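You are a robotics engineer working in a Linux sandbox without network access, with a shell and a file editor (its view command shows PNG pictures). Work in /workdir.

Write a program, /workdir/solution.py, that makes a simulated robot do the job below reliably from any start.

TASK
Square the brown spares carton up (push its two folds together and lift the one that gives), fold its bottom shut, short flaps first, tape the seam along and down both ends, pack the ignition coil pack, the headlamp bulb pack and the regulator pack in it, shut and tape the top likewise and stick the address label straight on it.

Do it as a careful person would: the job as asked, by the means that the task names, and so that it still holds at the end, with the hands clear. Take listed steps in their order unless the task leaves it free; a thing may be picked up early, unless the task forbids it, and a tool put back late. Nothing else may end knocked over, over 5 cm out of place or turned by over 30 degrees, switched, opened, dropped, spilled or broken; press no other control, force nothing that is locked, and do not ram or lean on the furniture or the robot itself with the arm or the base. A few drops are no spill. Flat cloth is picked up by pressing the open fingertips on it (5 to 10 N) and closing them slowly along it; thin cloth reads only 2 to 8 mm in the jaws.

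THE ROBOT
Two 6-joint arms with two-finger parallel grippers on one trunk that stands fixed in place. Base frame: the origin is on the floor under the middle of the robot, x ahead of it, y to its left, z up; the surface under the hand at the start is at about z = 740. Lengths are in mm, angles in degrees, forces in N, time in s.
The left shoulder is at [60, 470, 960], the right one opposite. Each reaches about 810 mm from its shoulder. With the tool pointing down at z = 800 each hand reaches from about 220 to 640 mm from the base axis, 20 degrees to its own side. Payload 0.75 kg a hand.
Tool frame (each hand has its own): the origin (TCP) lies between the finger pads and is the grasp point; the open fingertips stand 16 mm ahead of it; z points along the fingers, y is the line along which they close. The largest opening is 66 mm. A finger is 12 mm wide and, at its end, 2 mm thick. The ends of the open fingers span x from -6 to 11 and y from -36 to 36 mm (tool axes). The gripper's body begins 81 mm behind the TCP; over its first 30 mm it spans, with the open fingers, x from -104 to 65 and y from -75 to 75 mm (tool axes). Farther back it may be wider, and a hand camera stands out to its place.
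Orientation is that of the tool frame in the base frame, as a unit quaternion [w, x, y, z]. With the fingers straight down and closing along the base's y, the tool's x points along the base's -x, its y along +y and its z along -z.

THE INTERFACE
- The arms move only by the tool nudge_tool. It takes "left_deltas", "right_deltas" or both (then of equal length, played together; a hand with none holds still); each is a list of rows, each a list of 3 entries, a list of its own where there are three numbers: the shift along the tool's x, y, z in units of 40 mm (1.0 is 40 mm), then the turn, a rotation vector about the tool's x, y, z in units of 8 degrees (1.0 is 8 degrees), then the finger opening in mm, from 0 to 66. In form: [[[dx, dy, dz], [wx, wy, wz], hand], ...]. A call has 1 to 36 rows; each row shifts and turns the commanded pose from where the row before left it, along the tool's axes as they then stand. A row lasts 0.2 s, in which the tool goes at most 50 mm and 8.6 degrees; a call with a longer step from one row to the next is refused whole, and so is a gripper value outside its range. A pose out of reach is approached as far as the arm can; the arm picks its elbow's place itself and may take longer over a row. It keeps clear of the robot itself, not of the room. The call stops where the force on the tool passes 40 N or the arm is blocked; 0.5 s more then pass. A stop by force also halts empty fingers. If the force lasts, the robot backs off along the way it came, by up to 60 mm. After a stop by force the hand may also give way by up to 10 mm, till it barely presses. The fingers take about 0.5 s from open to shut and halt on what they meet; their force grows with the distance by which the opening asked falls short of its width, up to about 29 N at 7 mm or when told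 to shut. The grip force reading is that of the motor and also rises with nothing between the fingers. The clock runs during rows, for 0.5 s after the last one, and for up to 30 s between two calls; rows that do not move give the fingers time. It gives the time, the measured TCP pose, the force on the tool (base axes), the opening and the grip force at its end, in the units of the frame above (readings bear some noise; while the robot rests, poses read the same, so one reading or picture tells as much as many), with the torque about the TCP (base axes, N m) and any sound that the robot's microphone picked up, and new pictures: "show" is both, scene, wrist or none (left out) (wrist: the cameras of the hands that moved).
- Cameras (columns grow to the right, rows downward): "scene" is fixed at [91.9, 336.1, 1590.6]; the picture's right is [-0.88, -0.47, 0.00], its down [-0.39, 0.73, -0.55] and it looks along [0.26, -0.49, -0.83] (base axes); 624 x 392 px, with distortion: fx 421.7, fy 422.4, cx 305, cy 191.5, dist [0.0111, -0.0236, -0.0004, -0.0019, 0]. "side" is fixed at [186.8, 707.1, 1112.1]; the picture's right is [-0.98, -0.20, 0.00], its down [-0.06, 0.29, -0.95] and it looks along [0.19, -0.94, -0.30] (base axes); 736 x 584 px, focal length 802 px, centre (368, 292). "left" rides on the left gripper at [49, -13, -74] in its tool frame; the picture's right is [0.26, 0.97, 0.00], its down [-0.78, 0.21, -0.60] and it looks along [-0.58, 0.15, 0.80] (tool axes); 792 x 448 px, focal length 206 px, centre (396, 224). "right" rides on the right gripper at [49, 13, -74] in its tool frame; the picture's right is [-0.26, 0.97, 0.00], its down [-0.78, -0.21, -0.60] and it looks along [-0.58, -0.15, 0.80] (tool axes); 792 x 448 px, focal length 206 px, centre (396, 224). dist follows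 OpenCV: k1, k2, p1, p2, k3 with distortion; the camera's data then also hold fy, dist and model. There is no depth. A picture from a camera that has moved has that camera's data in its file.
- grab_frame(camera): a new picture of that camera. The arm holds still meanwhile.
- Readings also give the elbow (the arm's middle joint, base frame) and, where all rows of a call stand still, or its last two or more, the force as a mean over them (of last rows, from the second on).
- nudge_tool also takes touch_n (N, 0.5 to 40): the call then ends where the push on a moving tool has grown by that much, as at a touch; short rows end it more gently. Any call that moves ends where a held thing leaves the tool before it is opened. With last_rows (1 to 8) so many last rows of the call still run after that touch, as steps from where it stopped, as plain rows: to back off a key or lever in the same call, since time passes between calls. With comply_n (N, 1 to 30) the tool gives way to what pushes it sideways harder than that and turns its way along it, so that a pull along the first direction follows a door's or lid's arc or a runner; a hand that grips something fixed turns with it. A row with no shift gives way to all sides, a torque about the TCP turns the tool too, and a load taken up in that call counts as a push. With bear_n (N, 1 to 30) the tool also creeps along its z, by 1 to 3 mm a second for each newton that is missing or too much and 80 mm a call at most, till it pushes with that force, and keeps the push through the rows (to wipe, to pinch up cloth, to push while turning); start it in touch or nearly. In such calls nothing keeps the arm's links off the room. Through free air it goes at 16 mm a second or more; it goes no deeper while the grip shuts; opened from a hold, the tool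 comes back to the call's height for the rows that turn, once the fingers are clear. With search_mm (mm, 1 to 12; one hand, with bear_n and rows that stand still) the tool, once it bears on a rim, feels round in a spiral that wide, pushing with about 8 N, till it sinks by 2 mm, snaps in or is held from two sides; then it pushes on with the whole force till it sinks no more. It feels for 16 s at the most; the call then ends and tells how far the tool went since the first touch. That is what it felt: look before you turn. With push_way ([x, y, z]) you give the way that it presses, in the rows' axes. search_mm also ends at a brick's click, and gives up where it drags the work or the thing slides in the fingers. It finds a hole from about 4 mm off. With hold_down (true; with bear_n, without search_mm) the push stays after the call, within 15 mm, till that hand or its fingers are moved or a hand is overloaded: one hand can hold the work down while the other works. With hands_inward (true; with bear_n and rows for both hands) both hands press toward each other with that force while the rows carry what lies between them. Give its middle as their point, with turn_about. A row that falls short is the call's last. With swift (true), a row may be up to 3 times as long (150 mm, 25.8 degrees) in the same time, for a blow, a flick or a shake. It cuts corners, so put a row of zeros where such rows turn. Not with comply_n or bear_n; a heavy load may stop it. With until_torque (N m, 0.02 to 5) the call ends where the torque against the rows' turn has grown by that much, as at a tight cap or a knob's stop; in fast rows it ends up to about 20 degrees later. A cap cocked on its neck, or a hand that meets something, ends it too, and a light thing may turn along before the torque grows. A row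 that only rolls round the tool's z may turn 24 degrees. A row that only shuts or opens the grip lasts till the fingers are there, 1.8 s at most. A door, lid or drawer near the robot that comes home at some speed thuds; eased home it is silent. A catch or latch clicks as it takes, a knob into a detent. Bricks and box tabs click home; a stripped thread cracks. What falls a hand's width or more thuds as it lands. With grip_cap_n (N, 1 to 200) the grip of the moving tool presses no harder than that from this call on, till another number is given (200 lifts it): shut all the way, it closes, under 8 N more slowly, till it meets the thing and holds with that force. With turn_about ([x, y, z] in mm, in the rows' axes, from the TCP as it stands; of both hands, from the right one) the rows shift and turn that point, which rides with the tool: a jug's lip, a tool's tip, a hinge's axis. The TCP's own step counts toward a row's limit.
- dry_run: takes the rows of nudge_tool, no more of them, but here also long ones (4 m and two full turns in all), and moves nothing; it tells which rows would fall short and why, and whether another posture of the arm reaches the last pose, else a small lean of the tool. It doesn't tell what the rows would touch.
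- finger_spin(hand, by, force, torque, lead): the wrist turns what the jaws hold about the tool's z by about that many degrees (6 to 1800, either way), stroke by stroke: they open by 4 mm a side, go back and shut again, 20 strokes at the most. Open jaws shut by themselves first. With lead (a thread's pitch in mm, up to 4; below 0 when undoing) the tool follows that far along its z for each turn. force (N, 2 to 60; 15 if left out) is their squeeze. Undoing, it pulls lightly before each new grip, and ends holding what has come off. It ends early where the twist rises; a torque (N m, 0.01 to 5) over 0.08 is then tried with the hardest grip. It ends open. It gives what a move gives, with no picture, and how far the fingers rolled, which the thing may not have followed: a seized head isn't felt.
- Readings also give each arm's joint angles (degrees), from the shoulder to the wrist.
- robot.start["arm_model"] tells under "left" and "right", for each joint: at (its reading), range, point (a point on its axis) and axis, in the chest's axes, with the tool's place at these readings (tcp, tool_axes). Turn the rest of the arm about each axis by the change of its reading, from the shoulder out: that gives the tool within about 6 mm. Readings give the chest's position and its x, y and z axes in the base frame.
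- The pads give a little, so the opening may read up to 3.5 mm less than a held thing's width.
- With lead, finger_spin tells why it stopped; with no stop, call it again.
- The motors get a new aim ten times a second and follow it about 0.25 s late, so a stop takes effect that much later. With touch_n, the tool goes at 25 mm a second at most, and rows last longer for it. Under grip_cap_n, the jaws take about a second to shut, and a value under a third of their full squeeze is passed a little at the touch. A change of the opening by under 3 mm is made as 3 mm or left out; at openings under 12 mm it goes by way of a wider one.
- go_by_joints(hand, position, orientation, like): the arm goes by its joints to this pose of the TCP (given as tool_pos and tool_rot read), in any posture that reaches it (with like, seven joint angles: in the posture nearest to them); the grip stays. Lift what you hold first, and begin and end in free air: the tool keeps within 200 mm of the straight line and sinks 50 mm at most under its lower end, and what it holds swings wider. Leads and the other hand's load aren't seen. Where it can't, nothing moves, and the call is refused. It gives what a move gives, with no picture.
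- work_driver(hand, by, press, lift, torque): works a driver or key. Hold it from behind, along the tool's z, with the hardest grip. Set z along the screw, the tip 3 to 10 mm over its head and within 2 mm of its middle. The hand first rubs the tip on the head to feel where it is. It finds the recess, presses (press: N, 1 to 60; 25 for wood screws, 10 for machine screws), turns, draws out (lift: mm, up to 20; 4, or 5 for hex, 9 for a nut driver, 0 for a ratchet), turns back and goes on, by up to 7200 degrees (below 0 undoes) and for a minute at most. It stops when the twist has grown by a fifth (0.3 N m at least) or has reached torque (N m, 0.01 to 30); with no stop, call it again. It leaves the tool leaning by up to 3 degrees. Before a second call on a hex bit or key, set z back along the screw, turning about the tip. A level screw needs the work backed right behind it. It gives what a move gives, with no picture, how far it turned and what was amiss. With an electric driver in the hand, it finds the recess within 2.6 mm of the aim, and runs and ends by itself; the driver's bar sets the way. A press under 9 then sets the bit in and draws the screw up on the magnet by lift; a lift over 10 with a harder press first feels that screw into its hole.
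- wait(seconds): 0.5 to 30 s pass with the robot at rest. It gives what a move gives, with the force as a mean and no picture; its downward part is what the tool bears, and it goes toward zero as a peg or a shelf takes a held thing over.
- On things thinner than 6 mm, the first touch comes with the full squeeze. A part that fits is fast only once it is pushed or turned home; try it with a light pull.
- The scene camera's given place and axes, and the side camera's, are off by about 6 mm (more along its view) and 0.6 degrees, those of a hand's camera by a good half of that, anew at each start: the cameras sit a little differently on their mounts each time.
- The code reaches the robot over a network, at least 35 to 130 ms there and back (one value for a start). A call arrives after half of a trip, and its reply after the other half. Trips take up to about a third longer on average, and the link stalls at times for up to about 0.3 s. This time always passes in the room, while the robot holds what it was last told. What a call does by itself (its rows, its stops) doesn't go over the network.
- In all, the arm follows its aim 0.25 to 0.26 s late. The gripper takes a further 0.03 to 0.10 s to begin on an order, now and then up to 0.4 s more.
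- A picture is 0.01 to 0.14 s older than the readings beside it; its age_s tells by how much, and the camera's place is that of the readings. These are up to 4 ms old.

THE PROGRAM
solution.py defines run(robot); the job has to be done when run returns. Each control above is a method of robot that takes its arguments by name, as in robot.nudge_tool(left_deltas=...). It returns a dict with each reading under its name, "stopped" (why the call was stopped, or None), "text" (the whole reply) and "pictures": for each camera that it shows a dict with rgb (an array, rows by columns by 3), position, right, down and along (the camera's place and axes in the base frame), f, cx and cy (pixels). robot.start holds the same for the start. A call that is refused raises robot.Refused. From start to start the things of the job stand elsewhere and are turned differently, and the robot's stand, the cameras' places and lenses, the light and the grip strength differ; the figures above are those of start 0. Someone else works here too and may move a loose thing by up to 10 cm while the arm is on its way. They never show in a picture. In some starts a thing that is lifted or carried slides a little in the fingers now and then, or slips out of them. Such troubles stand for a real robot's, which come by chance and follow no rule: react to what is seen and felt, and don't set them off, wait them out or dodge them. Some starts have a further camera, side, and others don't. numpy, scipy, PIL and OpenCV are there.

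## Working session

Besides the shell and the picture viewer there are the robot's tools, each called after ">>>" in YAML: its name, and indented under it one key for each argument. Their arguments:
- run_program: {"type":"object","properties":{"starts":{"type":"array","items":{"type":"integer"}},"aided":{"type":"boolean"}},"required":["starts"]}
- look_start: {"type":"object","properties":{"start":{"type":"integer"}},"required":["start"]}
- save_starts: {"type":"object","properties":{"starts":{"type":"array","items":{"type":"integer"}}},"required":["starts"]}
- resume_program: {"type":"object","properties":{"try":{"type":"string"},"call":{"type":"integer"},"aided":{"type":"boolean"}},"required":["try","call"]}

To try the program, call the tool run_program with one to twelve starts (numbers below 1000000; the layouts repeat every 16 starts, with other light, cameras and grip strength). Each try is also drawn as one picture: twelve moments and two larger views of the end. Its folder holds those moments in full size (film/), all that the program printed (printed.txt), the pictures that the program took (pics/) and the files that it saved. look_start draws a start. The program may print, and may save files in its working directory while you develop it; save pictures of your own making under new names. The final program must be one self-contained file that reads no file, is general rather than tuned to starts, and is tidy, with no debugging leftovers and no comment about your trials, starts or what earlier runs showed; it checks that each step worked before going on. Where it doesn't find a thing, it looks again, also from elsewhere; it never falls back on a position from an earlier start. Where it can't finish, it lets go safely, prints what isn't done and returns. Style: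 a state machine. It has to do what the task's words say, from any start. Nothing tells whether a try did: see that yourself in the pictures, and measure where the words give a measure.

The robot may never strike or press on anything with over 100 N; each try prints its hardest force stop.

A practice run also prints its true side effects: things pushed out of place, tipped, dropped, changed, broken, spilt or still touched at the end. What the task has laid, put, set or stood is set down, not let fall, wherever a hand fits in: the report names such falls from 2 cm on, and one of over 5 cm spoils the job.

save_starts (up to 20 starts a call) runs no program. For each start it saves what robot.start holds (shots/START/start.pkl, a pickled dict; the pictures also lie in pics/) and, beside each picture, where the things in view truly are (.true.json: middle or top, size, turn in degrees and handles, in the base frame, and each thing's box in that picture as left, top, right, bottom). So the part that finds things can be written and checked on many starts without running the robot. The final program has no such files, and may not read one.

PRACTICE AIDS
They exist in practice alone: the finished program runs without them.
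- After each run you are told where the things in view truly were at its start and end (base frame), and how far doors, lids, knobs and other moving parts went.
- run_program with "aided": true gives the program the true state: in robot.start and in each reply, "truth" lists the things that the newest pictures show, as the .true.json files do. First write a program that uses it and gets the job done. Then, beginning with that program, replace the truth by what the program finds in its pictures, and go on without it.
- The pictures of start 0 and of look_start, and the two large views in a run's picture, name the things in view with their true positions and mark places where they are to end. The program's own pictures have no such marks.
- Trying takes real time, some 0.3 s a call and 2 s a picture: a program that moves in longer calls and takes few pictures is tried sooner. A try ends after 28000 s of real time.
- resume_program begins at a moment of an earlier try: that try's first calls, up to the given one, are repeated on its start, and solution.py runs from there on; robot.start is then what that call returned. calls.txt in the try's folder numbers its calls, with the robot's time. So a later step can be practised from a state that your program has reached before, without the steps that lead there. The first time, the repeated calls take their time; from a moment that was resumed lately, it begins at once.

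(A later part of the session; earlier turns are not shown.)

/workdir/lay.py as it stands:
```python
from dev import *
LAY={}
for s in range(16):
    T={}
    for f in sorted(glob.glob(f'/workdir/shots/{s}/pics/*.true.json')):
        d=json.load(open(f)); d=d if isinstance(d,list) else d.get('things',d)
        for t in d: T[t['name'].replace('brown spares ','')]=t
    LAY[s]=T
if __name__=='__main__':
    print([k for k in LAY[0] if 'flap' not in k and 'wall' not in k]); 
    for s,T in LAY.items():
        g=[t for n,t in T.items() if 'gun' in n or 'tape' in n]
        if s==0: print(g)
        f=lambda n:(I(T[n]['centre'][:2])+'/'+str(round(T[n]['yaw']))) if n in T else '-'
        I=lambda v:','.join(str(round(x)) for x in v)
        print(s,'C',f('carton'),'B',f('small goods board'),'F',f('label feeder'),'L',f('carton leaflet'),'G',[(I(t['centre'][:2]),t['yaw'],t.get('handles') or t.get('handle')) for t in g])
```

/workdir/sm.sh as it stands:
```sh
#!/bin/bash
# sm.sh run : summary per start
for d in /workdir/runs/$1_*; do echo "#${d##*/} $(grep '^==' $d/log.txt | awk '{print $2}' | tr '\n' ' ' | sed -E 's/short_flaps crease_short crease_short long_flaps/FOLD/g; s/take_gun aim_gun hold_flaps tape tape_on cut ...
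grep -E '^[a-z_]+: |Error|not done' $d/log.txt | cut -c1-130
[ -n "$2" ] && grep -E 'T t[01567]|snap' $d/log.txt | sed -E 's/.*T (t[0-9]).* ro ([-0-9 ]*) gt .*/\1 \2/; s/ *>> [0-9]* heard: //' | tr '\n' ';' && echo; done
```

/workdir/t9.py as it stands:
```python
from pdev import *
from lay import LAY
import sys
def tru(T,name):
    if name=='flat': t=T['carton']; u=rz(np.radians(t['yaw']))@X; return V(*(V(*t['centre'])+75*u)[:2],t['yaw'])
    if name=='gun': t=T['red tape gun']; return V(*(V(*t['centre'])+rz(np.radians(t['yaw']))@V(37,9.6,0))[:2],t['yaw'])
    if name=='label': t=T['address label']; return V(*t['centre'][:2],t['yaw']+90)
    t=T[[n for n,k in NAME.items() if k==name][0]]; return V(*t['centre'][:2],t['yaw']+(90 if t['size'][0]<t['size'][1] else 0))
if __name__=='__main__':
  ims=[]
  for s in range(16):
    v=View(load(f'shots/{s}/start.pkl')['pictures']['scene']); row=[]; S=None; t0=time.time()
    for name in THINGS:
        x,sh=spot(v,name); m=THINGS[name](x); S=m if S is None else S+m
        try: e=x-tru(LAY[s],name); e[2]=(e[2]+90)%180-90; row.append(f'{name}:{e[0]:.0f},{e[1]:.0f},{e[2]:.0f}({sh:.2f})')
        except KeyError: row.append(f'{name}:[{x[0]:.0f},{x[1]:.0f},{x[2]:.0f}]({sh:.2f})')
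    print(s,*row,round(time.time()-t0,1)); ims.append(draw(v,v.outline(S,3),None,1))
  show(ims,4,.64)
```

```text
truly, parts that move: brown spares carton back wall turns from 90 (shut) to 0 (open) degrees: 178 at the start, 45 to 178 on the way, 92.6 at the end; brown spares carton back bottom flap turns from 90 (shut) to 0 (open) degrees: 0 at the start, -8.6 to 90.4 on the way, 90 at the end; brown spares carton right bottom flap turns from 90 (shut) to 0 (open) degrees: -0 at the start, -0 to 172 on the way, 89.7 at the end; brown spares carton back top flap turns from 90 (shut) to 0 (open) degrees: 0 at the start, -2.7 to 90.4 on the way, 90.4 at the end; brown spares carton front bottom flap turns from 90 (shut) to 0 (open) degrees: 0 at the start, 0 to 90.5 on the way, 90 at the end; brown spares carton left wall turns from 90 (shut) to 0 (open) degrees: 2 at the start, 2 to 135 on the way, 87.4 at the end; brown spares carton left bottom flap turns from 90 (shut) to 0 (open) degrees: 0 at the start, 0 to 172 on the way, 89.7 at the end; brown spares carton front top flap turns from 90 (shut) to 0 (open) degrees: 0 at the start, -0.6 to 90.5 on the way, 90.3 at the end

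start 35: the program ran to its end; ended at 878 s after 446 calls; force stops 0; side effects: none; picture: runs/112_start35/film.png
truly, at the start (base frame, mm): brown spares carton middle [432.0, -141.0, 742.0], turned -85.0 degrees; ignition coil pack middle [382.0, 248.0, 770.0], turned -90.0 degrees; brown spares carton inside top [388.0, -145.0, 818.0], turned -85.0 degrees; headlamp bulb pack middle [337.0, 140.0, 771.0], turned -90.0 degrees; regulator pack middle [427.0, 140.0, 767.0], turned -90.0 degrees; address label middle [590.0, 170.0, 815.0], turned -83.0 degrees; small goods board middle [382.0, 180.0, 744.0], turned -90.0 degrees; brown spares carton front bottom flap middle [344.0, -149.0, 742.0], turned to 0.0 degrees (shut 90.0, open 0.0); brown spares carton left bottom flap middle [345.0, -113.0, 748.0], turned to 0.0 degrees (shut 90.0, open 0.0); brown spares carton back bottom flap middle [356.0, -298.0, 751.0], turned to 0.0 degrees (shut 90.0, open 0.0); brown spares carton left wall middle [430.0, -106.0, 748.0], turned to 2.0 degrees (shut 90.0, open 0.0); brown spares carton back wall middle [445.0, -291.0, 751.0], turned to 178.0 degrees (shut 90.0, open 0.0); brown spares carton left top flap middle [514.0, -99.0, 748.0], turned to 0.0 degrees (shut 90.0, open 0.0); brown spares carton front top flap middle [521.0, -134.0, 742.0], turned to 0.0 degrees (shut 90.0, open 0.0); brown spares carton back top flap middle [533.0, -283.0, 751.0], turned to 0.0 degrees (shut 90.0, open 0.0); label feeder middle [616.0, 173.0, 777.0], turned -83.0 degrees
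truly, at the end (base frame, mm): brown spares carton middle [316.0, -242.0, 792.0], turned 133.0 degrees; ignition coil pack middle [357.0, -165.0, 767.0], turned 135.0 degrees; brown spares carton inside top [373.0, -189.0, 748.0], turned 133.0 degrees; headlamp bulb pack middle [402.0, -190.0, 768.0], turned 45.0 degrees; regulator pack middle [385.0, -170.0, 808.0], turned -134.0 degrees; address label middle [400.0, -158.0, 845.0], turned -136.0 degrees; brown spares carton front top flap middle [344.0, -216.0, 843.0], turned to 90.2 degrees (shut 90.0, open 0.0); brown spares carton left top flap middle [420.0, -242.0, 838.0], turned to 91.9 degrees (shut 90.0, open 0.0); red tape gun middle [438.0, -552.0, 769.0], turned 8.0 degrees; brown spares carton left wall middle [447.0, -269.0, 792.0], turned to 87.4 degrees (shut 90.0, open 0.0); brown spares carton back top flap middle [396.0, -158.0, 843.0], turned to 90.3 degrees (shut 90.0, open 0.0); brown spares carton right top flap middle [321.0, -132.0, 838.0], turned to 91.5 degrees (shut 90.0, open 0.0); brown spares carton front bottom flap middle [344.0, -216.0, 742.0], turned to 90.0 degrees (shut 90.0, open 0.0); brown spares carton left bottom flap middle [420.0, -242.0, 745.0], turned to 89.7 degrees (shut 90.0, open 0.0); small goods board middle [382.0, 180.0, 744.0], turned -90.0 degrees
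truly, parts that move: brown spares carton front bottom flap turns from 90 (shut) to 0 (open) degrees: 0 at the start, 0 to 90.4 on the way, 90 at the end; brown spares carton left bottom flap turns from 90 (shut) to 0 (open) degrees: 0 at the start, 0 to 172 on the way, 89.7 at the end; brown spares carton back bottom flap turns from 90 (shut) to 0 (open) degrees: 0 at the start, -9 to 90.4 on the way, 90 at the end; brown spares carton left wall turns from 90 (shut) to 0 (open) degrees: 2 at the start, 2 to 135 on the way, 87.4 at the end; brown spares carton back wall turns from 90 (shut) to 0 (open) degrees: 178 at the start, 45 to 178 on the way, 92.6 at the end; brown spares carton left top flap turns from 90 (shut) to 0 (open) degrees: 0 at the start, 0 to 172 on the way, 91.9 at the end; brown spares carton front top flap turns from 90 (shut) to 0 (open) degrees: 0 at the start, -1 to 90.4 on the way, 90.2 at the end; brown spares carton back top flap turns from 90 (shut) to 0 (open) degrees: 0 at the start, -4.4 to 90.4 on the way, 90.3 at the end

start 36: the program ran to its end; ended at 915 s after 459 calls; force stops 0; side effects: none; picture: runs/112_start36/film.png
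truly, at the start (base frame, mm): brown spares carton middle [420.0, -65.0, 742.0], turned -81.0 degrees; ignition coil pack middle [370.0, 323.0, 770.0], turned -104.0 degrees; brown spares carton inside top [376.0, -72.0, 818.0], turned -81.0 degrees; headlamp bulb pack middle [300.0, 229.0, 771.0], turned -104.0 degrees; regulator pack middle [387.0, 207.0, 767.0], turned -104.0 degrees; address label middle [534.0, 213.0, 815.0], turned -111.0 degrees; brown spares carton left bottom flap middle [331.0, -44.0, 748.0], turned to 0.0 degrees (shut 90.0, open 0.0); brown spares carton front bottom flap middle [333.0, -79.0, 742.0], turned to 0.0 degrees (shut 90.0, open 0.0); brown spares carton left wall middle [415.0, -31.0, 748.0], turned to 2.0 degrees (shut 90.0, open 0.0); brown spares carton back bottom flap middle [356.0, -227.0, 751.0], turned to 0.0 degrees (shut 90.0, open 0.0); brown spares carton back wall middle [443.0, -213.0, 751.0], turned to 178.0 degrees (shut 90.0, open 0.0); brown spares carton left top flap middle [499.0, -18.0, 748.0], turned to 0.0 degrees (shut 90.0, open 0.0); brown spares carton front top flap middle [508.0, -52.0, 742.0], turned to 0.0 degrees (shut 90.0, open 0.0); small goods board middle [353.0, 257.0, 744.0], turned -104.0 degrees; brown spares carton back top flap middle [531.0, -200.0, 751.0], turned to 0.0 degrees (shut 90.0, open 0.0); label feeder middle [558.0, 204.0, 777.0], turned -111.0 degrees
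truly, at the end (base frame, mm): brown spares carton middle [329.0, -239.0, 792.0], turned 132.0 degrees; ignition coil pack middle [371.0, -161.0, 767.0], turned -47.0 degrees; brown spares carton inside top [386.0, -188.0, 748.0], turned 132.0 degrees; headlamp bulb pack middle [413.0, -189.0, 768.0], turned -137.0 degrees; regulator pack middle [401.0, -168.0, 808.0], turned -135.0 degrees; address label middle [415.0, -162.0, 845.0], turned -138.0 degrees; red tape gun middle [427.0, -449.0, 769.0], turned 14.0 degrees; brown spares carton front top flap middle [358.0, -213.0, 843.0], turned to 90.4 degrees (shut 90.0, open 0.0); brown spares carton left top flap middle [432.0, -241.0, 835.0], turned to 95.9 degrees (shut 90.0, open 0.0); small goods board middle [353.0, 257.0, 744.0], turned -104.0 degrees; brown spares carton left wall middle [459.0, -268.0, 792.0], turned to 87.4 degrees (shut 90.0, open 0.0); brown spares carton back top flap middle [411.0, -157.0, 843.0], turned to 90.4 degrees (shut 90.0, open 0.0); brown spares carton right top flap middle [336.0, -129.0, 836.0], turned to 94.3 degrees (shut 90.0, open 0.0); brown spares carton front bottom flap middle [357.0, -213.0, 742.0], turned to 90.0 degrees (shut 90.0, open 0.0); brown spares carton left bottom flap middle [432.0, -241.0, 745.0], turned to 89.7 degrees (shut 90.0, open 0.0)
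truly, parts that move: brown spares carton left bottom flap turns from 90 (shut) to 0 (open) degrees: 0 at the start, 0 to 172 on the way, 89.7 at the end; brown spares carton front bottom flap turns from 90 (shut) to 0 (open) degrees: 0 at the start, -0.7 to 90.4 on the way, 90 at the end; brown spares carton left wall turns from 90 (shut) to 0 (open) degrees: 2 at the start, 2 to 135 on the way, 87.4 at the end; brown spares carton back bottom flap turns from 90 (shut) to 0 (open) degrees: 0 at the start, -8.6 to 90.4 on the way, 90 at the end; brown spares carton back wall turns from 90 (shut) to 0 (open) degrees: 178 at the start, 45 to 178 on the way, 92.6 at the end; brown spares carton left top flap turns from 90 (shut) to 0 (open) degrees: 0 at the start, 0 to 172 on the way, 95.9 at the end; brown spares carton front top flap turns from 90 (shut) to 0 (open) degrees: 0 at the start, -2.8 to 90.5 on the way, 90.4 at the end; brown spares carton back top flap turns from 90 (shut) to 0 (open) degrees: 0 at the start, -3.7 to 90.4 on the way, 90.4 at the end

start 37: the program ran to its end; ended at 448 s after 227 calls; force stops 0; side effects: none; picture: runs/112_start37/film.png
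truly, at the start (base frame, mm): brown spares carton middle [457.0, -121.0, 742.0], turned -85.0 degrees; ignition coil pack middle [398.0, 261.0, 770.0], turned -96.0 degrees; brown spares carton inside top [413.0, -125.0, 818.0], turned -85.0 degrees; headlamp bulb pack middle [342.0, 158.0, 771.0], turned -96.0 degrees; regulator pack middle [431.0, 149.0, 767.0], turned -96.0 degrees; address label middle [582.0, 211.0, 815.0], turned -98.0 degrees; small goods board middle [391.0, 193.0, 744.0], turned -96.0 degrees; brown spares carton left bottom flap middle [369.0, -94.0, 748.0], turned to 0.0 degrees (shut 90.0, open 0.0); brown spares carton front bottom flap middle [369.0, -129.0, 742.0], turned to 0.0 degrees (shut 90.0, open 0.0); brown spares carton left wall middle [454.0, -86.0, 748.0], turned to 2.0 degrees (shut 90.0, open 0.0); brown spares carton back bottom flap middle [382.0, -279.0, 751.0], turned to 0.0 degrees (shut 90.0, open 0.0); label feeder middle [608.0, 207.0, 777.0], turned -98.0 degrees; brown spares carton back wall middle [471.0, -271.0, 751.0], turned to 178.0 degrees (shut 90.0, open 0.0); brown spares carton left top flap middle [539.0, -79.0, 748.0], turned to 0.0 degrees (shut 90.0, open 0.0); brown spares carton front top flap middle [546.0, -113.0, 742.0], turned to 0.0 degrees (shut 90.0, open 0.0); brown spares carton back top flap middle [559.0, -262.0, 751.0], turned to 0.0 degrees (shut 90.0, open 0.0)
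truly, at the end (base frame, mm): brown spares carton middle [339.0, -293.0, 866.0], turned -34.0 degrees; ignition coil pack middle [398.0, 261.0, 770.0], turned -96.0 degrees; brown spares carton inside top [382.0, -229.0, 911.0], turned -34.0 degrees; headlamp bulb pack middle [342.0, 158.0, 771.0], turned -96.0 degrees; regulator pack middle [431.0, 149.0, 767.0], turned -96.0 degrees; address label middle [582.0, 211.0, 815.0], turned -98.0 degrees; brown spares carton front bottom flap middle [339.0, -293.0, 955.0], turned to -0.6 degrees (shut 90.0, open 0.0); brown spares carton right bottom flap middle [447.0, -272.0, 904.0], turned to 103.8 degrees (shut 90.0, open 0.0); brown spares carton left bottom flap middle [294.0, -169.0, 951.0], turned to 2.7 degrees (shut 90.0, open 0.0); brown spares carton right wall middle [477.0, -294.0, 866.0], turned to 87.4 degrees (shut 90.0, open 0.0); brown spares carton front top flap middle [339.0, -292.0, 778.0], turned to 0.9 degrees (shut 90.0, open 0.0); brown spares carton back bottom flap middle [431.0, -169.0, 955.0], turned to -1.3 degrees (shut 90.0, open 0.0); brown spares carton left wall middle [292.0, -168.0, 866.0], turned to 87.4 degrees (shut 90.0, open 0.0); red tape gun middle [459.0, -469.0, 769.0], turned 19.0 degrees; brown spares carton right top flap middle [477.0, -294.0, 782.0], turned to -0.0 degrees (shut 90.0, open 0.0); brown spares carton back wall middle [431.0, -170.0, 866.0], turned to 92.6 degrees (shut 90.0, open 0.0)
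truly, parts that move: brown spares carton left bottom flap turns from 90 (shut) to 0 (open) degrees: 0 at the start, 0 to 15.2 on the way, 2.7 at the end; brown spares carton front bottom flap turns from 90 (shut) to 0 (open) degrees: 0 at the start, -4.6 to 0.3 on the way, -0.6 at the end; brown spares carton left wall turns from 90 (shut) to 0 (open) degrees: 2 at the start, 2 to 135 on the way, 87.4 at the end; brown spares carton back bottom flap turns from 90 (shut) to 0 (open) degrees: 0 at the start, -8.3 to 2.1 on the way, -1.3 at the end; brown spares carton back wall turns from 90 (shut) to 0 (open) degrees: 178 at the start, 45 to 178 on the way, 92.6 at the end; brown spares carton left top flap turns from 90 (shut) to 0 (open) degrees: 0 at the start, 0 to 0 on the way, 0 at the end; brown spares carton front top flap turns from 90 (shut) to 0 (open) degrees: 0 at the start, -0.7 to 2.6 on the way, 0.9 at the end; brown spares carton back top flap turns from 90 (shut) to 0 (open) degrees: 0 at the start, 0 to 2.7 on the way, 0.5 at the end

start 38: the program ran to its end; ended at 843 s after 430 calls; force stops 0; side effects: none; picture: runs/112_start38/film.png
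truly, at the start (base frame, mm): brown spares carton middle [407.0, -105.0, 742.0], turned -111.0 degrees; ignition coil pack middle [332.0, 248.0, 770.0], turned -90.0 degrees; brown spares carton inside top [365.0, -89.0, 818.0], turned -111.0 degrees; headlamp bulb pack middle [287.0, 140.0, 771.0], turned -90.0 degrees; regulator pack middle [377.0, 140.0, 767.0], turned -90.0 degrees; address label middle [493.0, 209.0, 815.0], turned -74.0 degrees; small goods board middle [332.0, 180.0, 744.0], turned -90.0 degrees; label feeder middle [518.0, 216.0, 777.0], turned -74.0 degrees; brown spares carton left bottom flap middle [340.0, -42.0, 748.0], turned to 0.0 degrees (shut 90.0, open 0.0); brown spares carton front bottom flap middle [324.0, -73.0, 742.0], turned to 0.0 degrees (shut 90.0, open 0.0); brown spares carton left wall middle [420.0, -72.0, 748.0], turned to 2.0 degrees (shut 90.0, open 0.0); brown spares carton back bottom flap middle [271.0, -214.0, 751.0], turned to 0.0 degrees (shut 90.0, open 0.0); brown spares carton back wall middle [354.0, -245.0, 751.0], turned to 178.0 degrees (shut 90.0, open 0.0); brown spares carton left top flap middle [499.0, -102.0, 748.0], turned to 0.0 degrees (shut 90.0, open 0.0); brown spares carton front top flap middle [490.0, -136.0, 742.0], turned to 0.0 degrees (shut 90.0, open 0.0); brown spares carton back top flap middle [437.0, -276.0, 751.0], turned to 0.0 degrees (shut 90.0, open 0.0)
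truly, at the end (base frame, mm): brown spares carton middle [326.0, -235.0, 792.0], turned 131.0 degrees; ignition coil pack middle [370.0, -157.0, 767.0], turned -47.0 degrees; brown spares carton inside top [383.0, -184.0, 748.0], turned 131.0 degrees; headlamp bulb pack middle [414.0, -183.0, 768.0], turned -137.0 degrees; regulator pack middle [395.0, -167.0, 808.0], turned -136.0 degrees; address label middle [408.0, -162.0, 845.0], turned -139.0 degrees; brown spares carton front top flap middle [354.0, -210.0, 843.0], turned to 90.4 degrees (shut 90.0, open 0.0); brown spares carton left top flap middle [429.0, -238.0, 836.0], turned to 94.9 degrees (shut 90.0, open 0.0); red tape gun middle [465.0, -532.0, 769.0], turned 32.0 degrees; brown spares carton left wall middle [455.0, -266.0, 792.0], turned to 87.4 degrees (shut 90.0, open 0.0); brown spares carton back top flap middle [408.0, -154.0, 843.0], turned to 90.4 degrees (shut 90.0, open 0.0); brown spares carton right top flap middle [334.0, -126.0, 836.0], turned to 94.6 degrees (shut 90.0, open 0.0); brown spares carton front bottom flap middle [354.0, -210.0, 742.0], turned to 90.0 degrees (shut 90.0, open 0.0); brown spares carton left bottom flap middle [429.0, -238.0, 745.0], turned to 89.7 degrees (shut 90.0, open 0.0); small goods board middle [332.0, 180.0, 744.0], turned -90.0 degrees
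truly, parts that move: brown spares carton left bottom flap turns from 90 (shut) to 0 (open) degrees: 0 at the start, 0 to 172 on the way, 89.7 at the end; brown spares carton front bottom flap turns from 90 (shut) to 0 (open) degrees: 0 at the start, -0.7 to 90.4 on the way, 90 at the end; brown spares carton left wall turns from 90 (shut) to 0 (open) degrees: 2 at the start, 2 to 135 on the way, 87.4 at the end; brown spares carton back bottom flap turns from 90 (shut) to 0 (open) degrees: 0 at the start, -8.9 to 90.4 on the way, 90 at the end; brown spares carton back wall turns from 90 (shut) to 0 (open) degrees: 178 at the start, 45 to 178 on the way, 92.6 at the end; brown spares carton left top flap turns from 90 (shut) to 0 (open) degrees: 0 at the start, 0 to 172 on the way, 94.9 at the end; brown spares carton front top flap turns from 90 (shut) to 0 (open) degrees: 0 at the start, -0.8 to 90.5 on the way, 90.4 at the end; brown spares carton back top flap turns from 90 (shut) to 0 (open) degrees: 0 at the start, -2.8 to 90.4 on the way, 90.4 at the end

start 39: the program ran to its end; ended at 946 s after 474 calls; force stops 0; side effects: none; picture: runs/112_start39/film.png
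truly, at the start (base frame, mm): brown spares carton middle [447.0, -124.0, 742.0], turned -87.0 degrees; ignition coil pack middle [340.0, 198.0, 770.0], turned -8.0 degrees; brown spares carton inside top [402.0, -126.0, 818.0], turned -87.0 degrees; headlamp bulb pack middle [441.0, 138.0, 771.0], turned -8.0 degrees; regulator pack middle [453.0, 227.0, 767.0], turned -8.0 degrees; address label middle [590.0, 185.0, 815.0], turned -63.0 degrees; brown spares carton left bottom flap middle [361.0, -93.0, 748.0], turned to 0.0 degrees (shut 90.0, open 0.0); brown spares carton front bottom flap middle [358.0, -128.0, 742.0], turned to 0.0 degrees (shut 90.0, open 0.0); brown spares carton back bottom flap middle [365.0, -278.0, 751.0], turned to 0.0 degrees (shut 90.0, open 0.0); brown spares carton left wall middle [445.0, -89.0, 748.0], turned to 2.0 degrees (shut 90.0, open 0.0); brown spares carton back wall middle [454.0, -274.0, 751.0], turned to 178.0 degrees (shut 90.0, open 0.0); small goods board middle [408.0, 188.0, 744.0], turned -8.0 degrees; brown spares carton left top flap middle [530.0, -85.0, 748.0], turned to 0.0 degrees (shut 90.0, open 0.0); brown spares carton front top flap middle [536.0, -120.0, 742.0], turned to 0.0 degrees (shut 90.0, open 0.0); brown spares carton back top flap middle [543.0, -269.0, 751.0], turned to 0.0 degrees (shut 90.0, open 0.0); label feeder middle [613.0, 197.0, 777.0], turned -63.0 degrees
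truly, at the end (base frame, mm): brown spares carton middle [321.0, -245.0, 792.0], turned 130.0 degrees; ignition coil pack middle [365.0, -164.0, 767.0], turned 132.0 degrees; brown spares carton inside top [379.0, -195.0, 748.0], turned 130.0 degrees; headlamp bulb pack middle [405.0, -195.0, 768.0], turned -138.0 degrees; regulator pack middle [393.0, -177.0, 807.0], turned -137.0 degrees; address label middle [407.0, -172.0, 845.0], turned -141.0 degrees; brown spares carton front top flap middle [350.0, -220.0, 843.0], turned to 90.3 degrees (shut 90.0, open 0.0); brown spares carton left top flap middle [424.0, -250.0, 836.0], turned to 94.3 degrees (shut 90.0, open 0.0); red tape gun middle [479.0, -471.0, 769.0], turned 34.0 degrees; brown spares carton left wall middle [449.0, -278.0, 792.0], turned to 87.4 degrees (shut 90.0, open 0.0); brown spares carton back top flap middle [404.0, -165.0, 843.0], turned to 90.4 degrees (shut 90.0, open 0.0); brown spares carton right top flap middle [330.0, -135.0, 836.0], turned to 94.1 degrees (shut 90.0, open 0.0); brown spares carton front bottom flap middle [350.0, -220.0, 742.0], turned to 90.0 degrees (shut 90.0, open 0.0); brown spares carton left bottom flap middle [423.0, -250.0, 745.0], turned to 89.7 degrees (shut 90.0, open 0.0)
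truly, parts that move: brown spares carton left bottom flap turns from 90 (shut) to 0 (open) degrees: 0 at the start, 0 to 172 on the way, 89.7 at the end; brown spares carton front bottom flap turns from 90 (shut) to 0 (open) degrees: 0 at the start, 0 to 90.5 on the way, 90 at the end; brown spares carton back bottom flap turns from 90 (shut) to 0 (open) degrees: 0 at the start, -7.5 to 90.5 on the way, 90 at the end; brown spares carton left wall turns from 90 (shut) to 0 (open) degrees: 2 at the start, 2 to 135 on the way, 87.4 at the end; brown spares carton back wall turns from 90 (shut) to 0 (open) degrees: 178 at the start, 45 to 178 on the way, 92.6 at the end; brown spares carton left top flap turns from 90 (shut) to 0 (open) degrees: 0 at the start, 0 to 172 on the way, 94.3 at the end; brown spares carton front top flap turns from 90 (shut) to 0 (open) degrees: 0 at the start, -1.9 to 90.5 on the way, 90.3 at the end; brown spares carton back top flap turns from 90 (shut) to 0 (open) degrees: 0 at the start, -3.1 to 90.4 on the way, 90.4 at the end

start 40: the program ran to its end; ended at 430 s after 227 calls; force stops 0; side effects: none; picture: runs/112_start40/film.png
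truly, at the start (base frame, mm): brown spares carton middle [386.0, -200.0, 742.0], turned -93.0 degrees; ignition coil pack middle [346.0, 239.0, 770.0], turned -97.0 degrees; brown spares carton inside top [341.0, -197.0, 818.0], turned -93.0 degrees; headlamp bulb pack middle [288.0, 138.0, 771.0], turned -97.0 degrees; regulator pack middle [378.0, 127.0, 767.0], turned -97.0 degrees; address label middle [508.0, 98.0, 815.0], turned -115.0 degrees; brown spares carton left wall middle [388.0, -165.0, 748.0], turned to 2.0 degrees (shut 90.0, open 0.0); brown spares carton left bottom flap middle [303.0, -160.0, 748.0], turned to 0.0 degrees (shut 90.0, open 0.0); brown spares carton front bottom flap middle [297.0, -195.0, 742.0], turned to 0.0 degrees (shut 90.0, open 0.0); brown spares carton left top flap middle [473.0, -170.0, 748.0], turned to 0.0 degrees (shut 90.0, open 0.0); brown spares carton back wall middle [377.0, -350.0, 751.0], turned to 178.0 degrees (shut 90.0, open 0.0); brown spares carton back bottom flap middle [288.0, -344.0, 751.0], turned to 0.0 degrees (shut 90.0, open 0.0); brown spares carton front top flap middle [474.0, -206.0, 742.0], turned to 0.0 degrees (shut 90.0, open 0.0); small goods board middle [338.0, 172.0, 744.0], turned -97.0 degrees; brown spares carton back top flap middle [465.0, -355.0, 751.0], turned to 0.0 degrees (shut 90.0, open 0.0); label feeder middle [531.0, 87.0, 777.0], turned -115.0 degrees
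truly, at the end (base frame, mm): brown spares carton middle [285.0, -239.0, 866.0], turned -50.0 degrees; ignition coil pack middle [346.0, 239.0, 770.0], turned -97.0 degrees; brown spares carton inside top [344.0, -190.0, 911.0], turned -50.0 degrees; headlamp bulb pack middle [288.0, 138.0, 771.0], turned -97.0 degrees; regulator pack middle [378.0, 127.0, 767.0], turned -97.0 degrees; address label middle [508.0, 98.0, 815.0], turned -115.0 degrees; brown spares carton front bottom flap middle [285.0, -239.0, 955.0], turned to 0.2 degrees (shut 90.0, open 0.0); brown spares carton right bottom flap middle [395.0, -248.0, 905.0], turned to 102.6 degrees (shut 90.0, open 0.0); brown spares carton right wall middle [418.0, -277.0, 866.0], turned to 87.6 degrees (shut 90.0, open 0.0); red tape gun middle [426.0, -542.0, 769.0], turned 17.0 degrees; brown spares carton front top flap middle [286.0, -239.0, 778.0], turned to 0.9 degrees (shut 90.0, open 0.0); brown spares carton left bottom flap middle [291.0, -129.0, 938.0], turned to 48.9 degrees (shut 90.0, open 0.0); brown spares carton right top flap middle [418.0, -277.0, 782.0], turned to -0.0 degrees (shut 90.0, open 0.0); brown spares carton back bottom flap middle [408.0, -143.0, 955.0], turned to -3.1 degrees (shut 90.0, open 0.0); brown spares carton back wall middle [406.0, -144.0, 866.0], turned to 92.4 degrees (shut 90.0, open 0.0); brown spares carton left wall middle [273.0, -107.0, 866.0], turned to 87.6 degrees (shut 90.0, open 0.0)
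truly, parts that move: brown spares carton left wall turns from 90 (shut) to 0 (open) degrees: 2 at the start, 2 to 135 on the way, 87.6 at the end; brown spares carton left bottom flap turns from 90 (shut) to 0 (open) degrees: 0 at the start, 0 to 93.1 on the way, 48.9 at the end; brown spares carton front bottom flap turns from 90 (shut) to 0 (open) degrees: 0 at the start, -3.3 to 0.8 on the way, 0.2 at the end; brown spares carton left top flap turns from 90 (shut) to 0 (open) degrees: 0 at the start, 0 to 0 on the way, 0 at the end; brown spares carton back wall turns from 90 (shut) to 0 (open) degrees: 178 at the start, 45 to 178 on the way, 92.4 at the end; brown spares carton back bottom flap turns from 90 (shut) to 0 (open) degrees: 0 at the start, -7.9 to 0 on the way, -3.1 at the end; brown spares carton front top flap turns from 90 (shut) to 0 (open) degrees: 0 at the start, -3.5 to 1.1 on the way, 0.9 at the end; brown spares carton back top flap turns from 90 (shut) to 0 (open) degrees: 0 at the start, 0 to 4.8 on the way, 0.8 at the end

start 41: the program ran to its end; ended at 893 s after 442 calls; force stops 0; side effects: none; picture: runs/112_start41/film.png
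truly, at the start (base frame, mm): brown spares carton middle [488.0, -150.0, 742.0], turned -80.0 degrees; ignition coil pack middle [393.0, 215.0, 770.0], turned -98.0 degrees; brown spares carton inside top [444.0, -158.0, 818.0], turned -80.0 degrees; headlamp bulb pack middle [333.0, 115.0, 771.0], turned -98.0 degrees; regulator pack middle [422.0, 102.0, 767.0], turned -98.0 degrees; address label middle [590.0, 92.0, 815.0], turned -91.0 degrees; brown spares carton left bottom flap middle [398.0, -131.0, 748.0], turned to 0.0 degrees (shut 90.0, open 0.0); brown spares carton front bottom flap middle [401.0, -166.0, 742.0], turned to 0.0 degrees (shut 90.0, open 0.0); brown spares carton left wall middle [482.0, -115.0, 748.0], turned to 2.0 degrees (shut 90.0, open 0.0); brown spares carton back bottom flap middle [428.0, -313.0, 751.0], turned to 0.0 degrees (shut 90.0, open 0.0); brown spares carton back wall middle [515.0, -297.0, 751.0], turned to 178.0 degrees (shut 90.0, open 0.0); small goods board middle [383.0, 148.0, 744.0], turned -98.0 degrees; brown spares carton left top flap middle [565.0, -100.0, 748.0], turned to 0.0 degrees (shut 90.0, open 0.0); brown spares carton front top flap middle [575.0, -134.0, 742.0], turned to 0.0 degrees (shut 90.0, open 0.0); brown spares carton back top flap middle [602.0, -281.0, 751.0], turned to 0.0 degrees (shut 90.0, open 0.0); red tape gun middle [460.0, -533.0, 769.0], turned 7.0 degrees
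truly, at the end (base frame, mm): brown spares carton middle [313.0, -251.0, 792.0], turned 132.0 degrees; ignition coil pack middle [355.0, -172.0, 767.0], turned 133.0 degrees; brown spares carton inside top [370.0, -200.0, 748.0], turned 132.0 degrees; headlamp bulb pack middle [399.0, -198.0, 768.0], turned -137.0 degrees; regulator pack middle [386.0, -181.0, 808.0], turned 45.0 degrees; address label middle [396.0, -172.0, 845.0], turned -138.0 degrees; brown spares carton front top flap middle [342.0, -225.0, 843.0], turned to 90.4 degrees (shut 90.0, open 0.0); brown spares carton left top flap middle [416.0, -253.0, 836.0], turned to 95.2 degrees (shut 90.0, open 0.0); red tape gun middle [468.0, -532.0, 769.0], turned 7.0 degrees; brown spares carton left wall middle [443.0, -281.0, 792.0], turned to 87.5 degrees (shut 90.0, open 0.0); brown spares carton back top flap middle [395.0, -169.0, 843.0], turned to 90.3 degrees (shut 90.0, open 0.0); brown spares carton right top flap middle [320.0, -141.0, 838.0], turned to 91.6 degrees (shut 90.0, open 0.0); brown spares carton front bottom flap middle [342.0, -225.0, 742.0], turned to 90.0 degrees (shut 90.0, open 0.0); brown spares carton left bottom flap middle [416.0, -253.0, 745.0], turned to 89.7 degrees (shut 90.0, open 0.0); brown spares carton right wall middle [294.0, -114.0, 792.0], turned to 87.5 degrees (shut 90.0, open 0.0)
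truly, parts that move: brown spares carton left bottom flap turns from 90 (shut) to 0 (open) degrees: 0 at the start, 0 to 172 on the way, 89.7 at the end; brown spares carton front bottom flap turns from 90 (shut) to 0 (open) degrees: 0 at the start, 0 to 90.4 on the way, 90 at the end; brown spares carton left wall turns from 90 (shut) to 0 (open) degrees: 2 at the start, 2 to 135 on the way, 87.5 at the end; brown spares carton back bottom flap turns from 90 (shut) to 0 (open) degrees: 0 at the start, -9 to 90.4 on the way, 90 at the end; brown spares carton back wall turns from 90 (shut) to 0 (open) degrees: 178 at the start, 45 to 178 on the way, 92.5 at the end; brown spares carton left top flap turns from 90 (shut) to 0 (open) degrees: 0 at the start, 0 to 172 on the way, 95.2 at the end; brown spares carton front top flap turns from 90 (shut) to 0 (open) degrees: 0 at the start, -1.4 to 90.5 on the way, 90.4 at the end; brown spares carton back top flap turns from 90 (shut) to 0 (open) degrees: 0 at the start, -4.8 to 90.4 on the way, 90.3 at the end

start 42: the program ran to its end; ended at 874 s after 459 calls; force stops 0; side effects: none; picture: runs/112_start42/film.png
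truly, at the start (base frame, mm): brown spares carton middle [472.0, -208.0, 742.0], turned -94.0 degrees; ignition coil pack middle [372.0, 110.0, 770.0], turned -75.0 degrees; brown spares carton inside top [428.0, -205.0, 818.0], turned -94.0 degrees; headlamp bulb pack middle [356.0, -6.0, 771.0], turned -75.0 degrees; regulator pack middle [443.0, 17.0, 767.0], turned -75.0 degrees; address label middle [567.0, 110.0, 815.0], turned -80.0 degrees; brown spares carton back wall middle [463.0, -358.0, 751.0], turned to 178.0 degrees (shut 90.0, open 0.0); brown spares carton back bottom flap middle [374.0, -352.0, 751.0], turned to 0.0 degrees (shut 90.0, open 0.0); brown spares carton right bottom flap middle [376.0, -387.0, 744.0], turned to -0.0 degrees (shut 90.0, open 0.0); small goods board middle [389.0, 44.0, 744.0], turned -75.0 degrees; brown spares carton back top flap middle [551.0, -364.0, 751.0], turned to 0.0 degrees (shut 90.0, open 0.0); brown spares carton front bottom flap middle [384.0, -202.0, 742.0], turned to 0.0 degrees (shut 90.0, open 0.0); brown spares carton left wall middle [475.0, -173.0, 748.0], turned to 2.0 degrees (shut 90.0, open 0.0); brown spares carton left bottom flap middle [390.0, -168.0, 748.0], turned to 0.0 degrees (shut 90.0, open 0.0); brown spares carton front top flap middle [561.0, -214.0, 742.0], turned to 0.0 degrees (shut 90.0, open 0.0); brown spares carton left top flap middle [559.0, -179.0, 748.0], turned to 0.0 degrees (shut 90.0, open 0.0)
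truly, at the end (base frame, mm): brown spares carton middle [315.0, -280.0, 792.0], turned 132.0 degrees; ignition coil pack middle [359.0, -199.0, 767.0], turned -47.0 degrees; brown spares carton inside top [371.0, -228.0, 748.0], turned 132.0 degrees; headlamp bulb pack middle [402.0, -226.0, 768.0], turned 43.0 degrees; regulator pack middle [387.0, -210.0, 808.0], turned -135.0 degrees; address label middle [393.0, -206.0, 845.0], turned -138.0 degrees; brown spares carton front top flap middle [343.0, -254.0, 843.0], turned to 90.3 degrees (shut 90.0, open 0.0); brown spares carton left top flap middle [418.0, -281.0, 837.0], turned to 93.8 degrees (shut 90.0, open 0.0); brown spares carton left wall middle [445.0, -308.0, 792.0], turned to 87.4 degrees (shut 90.0, open 0.0); brown spares carton back top flap middle [396.0, -197.0, 843.0], turned to 90.4 degrees (shut 90.0, open 0.0); brown spares carton right top flap middle [321.0, -170.0, 837.0], turned to 93.9 degrees (shut 90.0, open 0.0); brown spares carton front bottom flap middle [343.0, -254.0, 742.0], turned to 90.0 degrees (shut 90.0, open 0.0); brown spares carton left bottom flap middle [418.0, -281.0, 745.0], turned to 89.7 degrees (shut 90.0, open 0.0); red tape gun middle [494.0, -573.0, 769.0], turned 11.0 degrees; brown spares carton right wall middle [294.0, -143.0, 792.0], turned to 87.4 degrees (shut 90.0, open 0.0); brown spares carton back wall middle [424.0, -171.0, 792.0], turned to 92.6 degrees (shut 90.0, open 0.0)
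truly, parts that move: brown spares carton back wall turns from 90 (shut) to 0 (open) degrees: 178 at the start, 45 to 178 on the way, 92.6 at the end; brown spares carton back bottom flap turns from 90 (shut) to 0 (open) degrees: 0 at the start, -8.6 to 90.5 on the way, 90 at the end; brown spares carton right bottom flap turns from 90 (shut) to 0 (open) degrees: -0 at the start, -0 to 172 on the way, 89.7 at the end; brown spares carton back top flap turns from 90 (shut) to 0 (open) degrees: 0 at the start, -2.7 to 90.4 on the way, 90.4 at the end; brown spares carton front bottom flap turns from 90 (shut) to 0 (open) degrees: 0 at the start, 0 to 90.5 on the way, 90 at the end; brown spares carton left wall turns from 90 (shut) to 0 (open) degrees: 2 at the start, 2 to 135 on the way, 87.4 at the end; brown spares carton left bottom flap turns from 90 (shut) to 0 (open) degrees: 0 at the start, 0 to 172 on the way, 89.7 at the end; brown spares carton front top flap turns from 90 (shut) to 0 (open) degrees: 0 at the start, -1.7 to 90.5 on the way, 90.3 at the end

start 43: the program ran to its end; ended at 718 s after 369 calls; force stops 0; side effects: regulator pack was let fall 4 cm into its place; picture: runs/112_start43/film.png
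truly, at the start (base frame, mm): brown spares carton middle [376.0, -180.0, 742.0], turned -99.0 degrees; ignition coil pack middle [337.0, 222.0, 770.0], turned -93.0 degrees; brown spares carton inside top [332.0, -173.0, 818.0], turned -99.0 degrees; headlamp bulb pack middle [286.0, 117.0, 771.0], turned -93.0 degrees; regulator pack middle [375.0, 112.0, 767.0], turned -93.0 degrees; address label middle [533.0, 99.0, 815.0], turned -84.0 degrees; brown spares carton left bottom flap middle [298.0, -132.0, 748.0], turned to 0.0 degrees (shut 90.0, open 0.0); brown spares carton left wall middle [381.0, -145.0, 748.0], turned to 2.0 degrees (shut 90.0, open 0.0); brown spares carton front bottom flap middle [288.0, -166.0, 742.0], turned to 0.0 degrees (shut 90.0, open 0.0); small goods board middle [333.0, 154.0, 744.0], turned -93.0 degrees; brown spares carton left top flap middle [465.0, -158.0, 748.0], turned to 0.0 degrees (shut 90.0, open 0.0); brown spares carton front top flap middle [464.0, -194.0, 742.0], turned to 0.0 degrees (shut 90.0, open 0.0); brown spares carton back bottom flap middle [265.0, -314.0, 751.0], turned to 0.0 degrees (shut 90.0, open 0.0); brown spares carton back wall middle [352.0, -328.0, 751.0], turned to 178.0 degrees (shut 90.0, open 0.0); brown spares carton right bottom flap middle [263.0, -349.0, 744.0], turned to -0.0 degrees (shut 90.0, open 0.0); brown spares carton right wall middle [347.0, -363.0, 744.0], turned to 2.0 degrees (shut 90.0, open 0.0)
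truly, at the end (base frame, mm): brown spares carton middle [319.0, -238.0, 792.0], turned 134.0 degrees; ignition coil pack middle [361.0, -156.0, 767.0], turned -46.0 degrees; brown spares carton inside top [374.0, -185.0, 748.0], turned 134.0 degrees; headlamp bulb pack middle [405.0, -185.0, 769.0], turned -136.0 degrees; regulator pack middle [341.0, 87.0, 767.0], turned 61.0 degrees; address label middle [533.0, 99.0, 815.0], turned -84.0 degrees; red tape gun middle [407.0, -596.0, 769.0], turned 18.0 degrees; brown spares carton front top flap middle [319.0, -238.0, 881.0], turned to -0.1 degrees (shut 90.0, open 0.0); yellow patch lead middle [556.0, 540.0, 742.0]; brown spares carton left top flap middle [450.0, -263.0, 877.0], turned to -0.1 degrees (shut 90.0, open 0.0); small goods board middle [333.0, 154.0, 744.0], turned -93.0 degrees
truly, parts that move: brown spares carton left bottom flap turns from 90 (shut) to 0 (open) degrees: 0 at the start, 0 to 172 on the way, 90 at the end; brown spares carton left wall turns from 90 (shut) to 0 (open) degrees: 2 at the start, 2 to 135 on the way, 87.4 at the end; brown spares carton front bottom flap turns from 90 (shut) to 0 (open) degrees: 0 at the start, -7.9 to 90.4 on the way, 90.3 at the end; brown spares carton left top flap turns from 90 (shut) to 0 (open) degrees: 0 at the start, -0.1 to 0 on the way, -0.1 at the end; brown spares carton front top flap turns from 90 (shut) to 0 (open) degrees: 0 at the start, -0.9 to 6.4 on the way, -0.1 at the end; brown spares carton back bottom flap turns from 90 (shut) to 0 (open) degrees: 0 at the start, -22 to 90.5 on the way, 90.3 at the end; brown spares carton back wall turns from 90 (shut) to 0 (open) degrees: 178 at the start, 45 to 178 on the way, 92.6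 at the end; brown spares carton right bottom flap turns from 90 (shut) to 0 (open) degrees: -0 at the start, -0 to 172 on the way, 90 at the end
```

```bash
cd /workdir; ./sm.sh 112 | cut -c1-420; grep -h "Not done\|job is done" runs/112_*/log.txt | cut -c1-60
```

```text
#112_start32 ERECT FOLD TAPE check_tape TURN p p stow p stow p stow p spread FOLD TAPE check_tape LABEL check_label finish end 
#112_start33 ERECT FOLD shift_box place_box long_flaps TAPE check_tape swing flip swing flip swing flip swing flip swing flip swing flip swing flip swing flip swing flip swing flip swing flip swing flip swing flip swing flip swing flip TURN p p stow p p p p stow p recover find_p recover find_p recover find_p recover find_p finish end 
pack: the pack is not to be seen
find_pack: the pack is not to be seen
find_pack: the pack is not to be seen
find_pack: the pack is not to be seen
find_pack: the pack is not to be seen
#112_start34 ERECT FOLD TAPE check_tape TURN p p stow p stow p p stow p spread FOLD TAPE check_tape LABEL check_label finish end 
#112_start35 ERECT FOLD TAPE check_tape TURN p p stow p p stow p p stow p spread FOLD TAPE check_tape LABEL check_label finish end 
#112_start36 ERECT FOLD TAPE check_tape TURN p p stow p p stow p p stow p spread FOLD TAPE check_tape LABEL check_label finish end 
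#112_start37 survey recover survey recover ERECT short_flaps crease_short crease_short crease_short recover spread short_flaps recover spread short_flaps recover spread short_flaps recover spread short_flaps finish end 
survey: the pictures do not agree
survey: the pictures do not agree
crease_short: the fingers do not get down beside the end wall
short_flaps: the left hand cannot reach [ 221. -182. 1030.]
short_flaps: the left hand cannot reach [ 223. -180. 1030.]
short_flaps: the left hand cannot reach [ 217. -181. 1030.]
short_flaps: the left hand cannot reach [ 214. -185. 1030.]
#112_start38 ERECT FOLD TAPE check_tape TURN p p stow p stow p p stow p spread FOLD TAPE check_tape LABEL check_label finish end 
#112_start39 ERECT FOLD take_gun recover find_gun TAPE check_tape TURN p p stow p p stow p p stow p spread FOLD TAPE check_tape LABEL check_label finish end 
take_gun: what was held has left the fingers
#112_start40 ERECT short_flaps crease_short crease_short recover spread short_flaps recover spread short_flaps shift_box place_box short_flaps recover spread short_flaps recover spread short_flaps shift_box place_box short_flaps finish end 
crease_short: the fingers do not get down beside the end wall
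short_flaps: the short flaps were missed
short_flaps: the short flaps were missed
short_flaps: the short flaps were missed
short_flaps: the short flaps were missed
#112_start41 ERECT FOLD TAPE check_tape TURN p p stow p stow p p stow p spread FOLD TAPE check_tape LABEL check_label finish end 
#112_start42 ERECT FOLD TAPE check_tape TURN p p stow p p stow p p stow p spread FOLD TAPE check_tape LABEL check_label finish end 
#112_start43 ERECT short_flaps recover spread FOLD TAPE check_tape TURN p recover find_p p p stow p stow p p recover find_p p recover find_p p finish end 
short_flaps: the short flaps do not give
pack: what was held has left the fingers
pack: what was held has left the fingers
pack: the pack is not in the fingers
pack: the pack is not in the fingers
The job is done.
Not done: packing, folding the top, taping the top, sticking
The job is done.
The job is done.
The job is done.
Not done: folding the bottom, taping the bottom, packing, fo
The job is done.
The job is done.
Not done: folding the bottom, taping the bottom, packing, fo
The job is done.
The job is done.
Not done: packing, folding the top, taping the top, sticking
```

```bash
cd /workdir && grep -v '>>' runs/112_start33/log.txt | cut -c1-200 | awk '/== survey|cal|found|== swing|== flip|== pack|relay|tumbled|held|inside|cover|== stow|find_pack/' | sed -n '1,3p;18,34p' ; echo ...; grep -v '>>' runs/112_start33/log.txt | tail -42 | cut -c1-170
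```

```text
== survey call 0 t=0 real=0
   cal flat:432 -220 -103 gun:541 -477 20 label:549 185 -4 1:375 280 7 2:343 168 -83 3:228 112 -53 | 78 47 84 72 71 62 69 54 63 87 72 | q 1 0 0 -2 -2 2 , 0 1 -1 -1 -2 0
== draw_near call 16 t=36 real=63
   found 87 [353.7, -169.7, -37.7, 86.7, 2.0, 0.6, 103.4, 95.2] [0.9 1.2] 0.69
== shift_box call 84 t=191 real=274
   found 91 [351.4, -172.1, -37.8, 89.0, 2.1, -2.7, 104.4, 97.7] [0.9 0.9] 0.54
== place_box call 94 t=200 real=286
== long_flaps call 97 t=207 real=296
   found 101 [364.4, -183.7, -44.9, 86.5, 2.1, -1.4, 104.8, 95.6] [0.9 1.2] 0.66
   found 112 [362.0, -181.3, -44.6, 89.5, 45.6, 46.2, 107.8, 97.8] [1. 1.] 0.7
== take_gun call 109 t=224 real=331
   found 115 [540.5, -477.5, 20.1] [1.2 1.1] 0.74
== aim_gun call 122 t=246 real=354
   held 123 [60.2 -0.2  0.5  8.   0.6  2.4] 0.7
   held 125 [59.9 -0.3  0.5  7.   0.7  3.1] 0.82
   found 128 [365.2, -186.1, -45.0, 89.5, 46.3, 46.1, 102.8, 89.6] [0.8 0.9] 0.61
== hold_flaps call 124 t=255 real=376
== tape call 130 t=262 real=385
== tape_on call 136 t=277 real=412
   held 142 [58.3 -0.3 -0.   4.1  0.6  3.8] 0.85
...
== pack call 413 t=857 real=1194
relay left 14 348 181 -84 772 0 0 [15.  0. 20.] 350 50 20 762 0 0
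   found 418 [365.0, 217.1, -83.1] [1.1 1.2] 0.74
== pack call 416 t=863 real=1204
relay left 14 365 217 -83 772 0 0 [15.  0. 20.] 350 50 20 762 0 0
   found 421 [364.3, 218.3, -83.9] [1.1 1. ] 0.9
   held 429 [14.9 -2.4 21.3] 0.69
== pack call 432 t=887 real=1234
   found 435 [352.5, 51.7, 20.8] [1.  1.1] 0.91
== stow call 441 t=899 real=1246
   held 443 [19.5 -0.8 13.2] 0.76
   found 446 [380.6, -183.4, -44.6, 92.9, 2.6, 2.0, -8.2, 0.5] [1.2 1.5] 0.49
   inside 0.04
== pack call 454 t=918 real=1275
relay left 8 228 112 -53 767 0 0 [45.  0. 14.] 310 130 240 767 0 0
   found 458 [228.1, 113.0, -50.5] [5.  5.1] 0.16
   found 461 [227.7, 112.4, -49.4] [2.4 2.2] 0.18
   found 464 [227.6, 113.0, -50.1] [5.1 5.2] 0.22
pack: the pack is not to be seen
== recover call 462 t=933 real=1295
== find_pack call 467 t=938 real=1299
   inside 0.0
tumbled 201 35 -70 769 20 -27 > 203 37 -72 765 18 -27 [80. 36. 50.] 0.06 []
find_pack: the pack is not to be seen
== recover call 476 t=956 real=1318
== find_pack call 480 t=962 real=1323
   inside 0.0
tumbled 200 34 -77 772 11 -36 > 198 35 -82 768 11 -37 [80. 36. 50.] 0.07 []
find_pack: the pack is not to be seen
== recover call 489 t=980 real=1343
== find_pack call 493 t=987 real=1348
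   inside 0.0
tumbled 200 34 -69 769 14 -28 > 201 35 -72 768 15 -27 [80. 36. 50.] 0.04 []
find_pack: the pack is not to be seen
== recover call 502 t=1005 real=1368
== find_pack call 506 t=1011 real=1373
   inside 0.0
tumbled 200 34 -73 763 34 -27 > 204 34 -75 763 35 -27 [80. 36. 50.] 0.03 []
find_pack: the pack is not to be seen
== finish call 515 t=1029 real=1391
Not done: packing, folding the top, taping the top, sticking the label on straight
== end call 520 t=1039 real=1399
```

```bash
cd /workdir && cat pj.py; ls runs/112_start33 | tail -5; du -sh runs; df -h /workdir | tail -1
```

```text
import glob as _g
exec(''.join(open(f).read() for f in ['/workdir/src/%s.py'%n for n in('head','kin','see','arms')]+sorted(_g.glob('/workdir/src/j?.py'))+['/workdir/exp/tr.py']))
exec(open('/workdir/pdev.py').read().split('\n',1)[1])
from lay import LAY
exec('def tru'+open('/workdir/t9.py').read().split('def tru')[1].split('if __name__')[0])
def I(v): return ' '.join(str(int(round(x))) for x in v)
def jobstate(run,i=-1):
    d=load(f'runs/{run}/job.pkl'); j,a,r,n,T,_=pickle.loads(list(d.values())[i]); rig=Rig(); rig.__dict__.update(r); return j,a,rig,T
def pview(run,n,rig):
    f=_g.glob(f'runs/{run}/p{n}_*.pkl')[0]; cam=f.split('_')[-1][:-4]; d=load(f)
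    return rig.view(cam,d,d['q'].get(cam) if 'q' in d else None),d
def overlay(v,shape,im=None,col=(0,255,255)):
    im=np.ascontiguousarray(v.rgb[:,:,::-1]).copy() if im is None else im; o=v.outline(shape,4)
    if o is not None:
        for u in o['uv']: cv2.circle(im,tuple(np.int32(u)),1,col,-1)
    return im
p91_right.pkl
p99_scene.pkl
pics
printed.txt
solution.py
19G	runs
/dev/vda        252G   21G   61G  26% /
```

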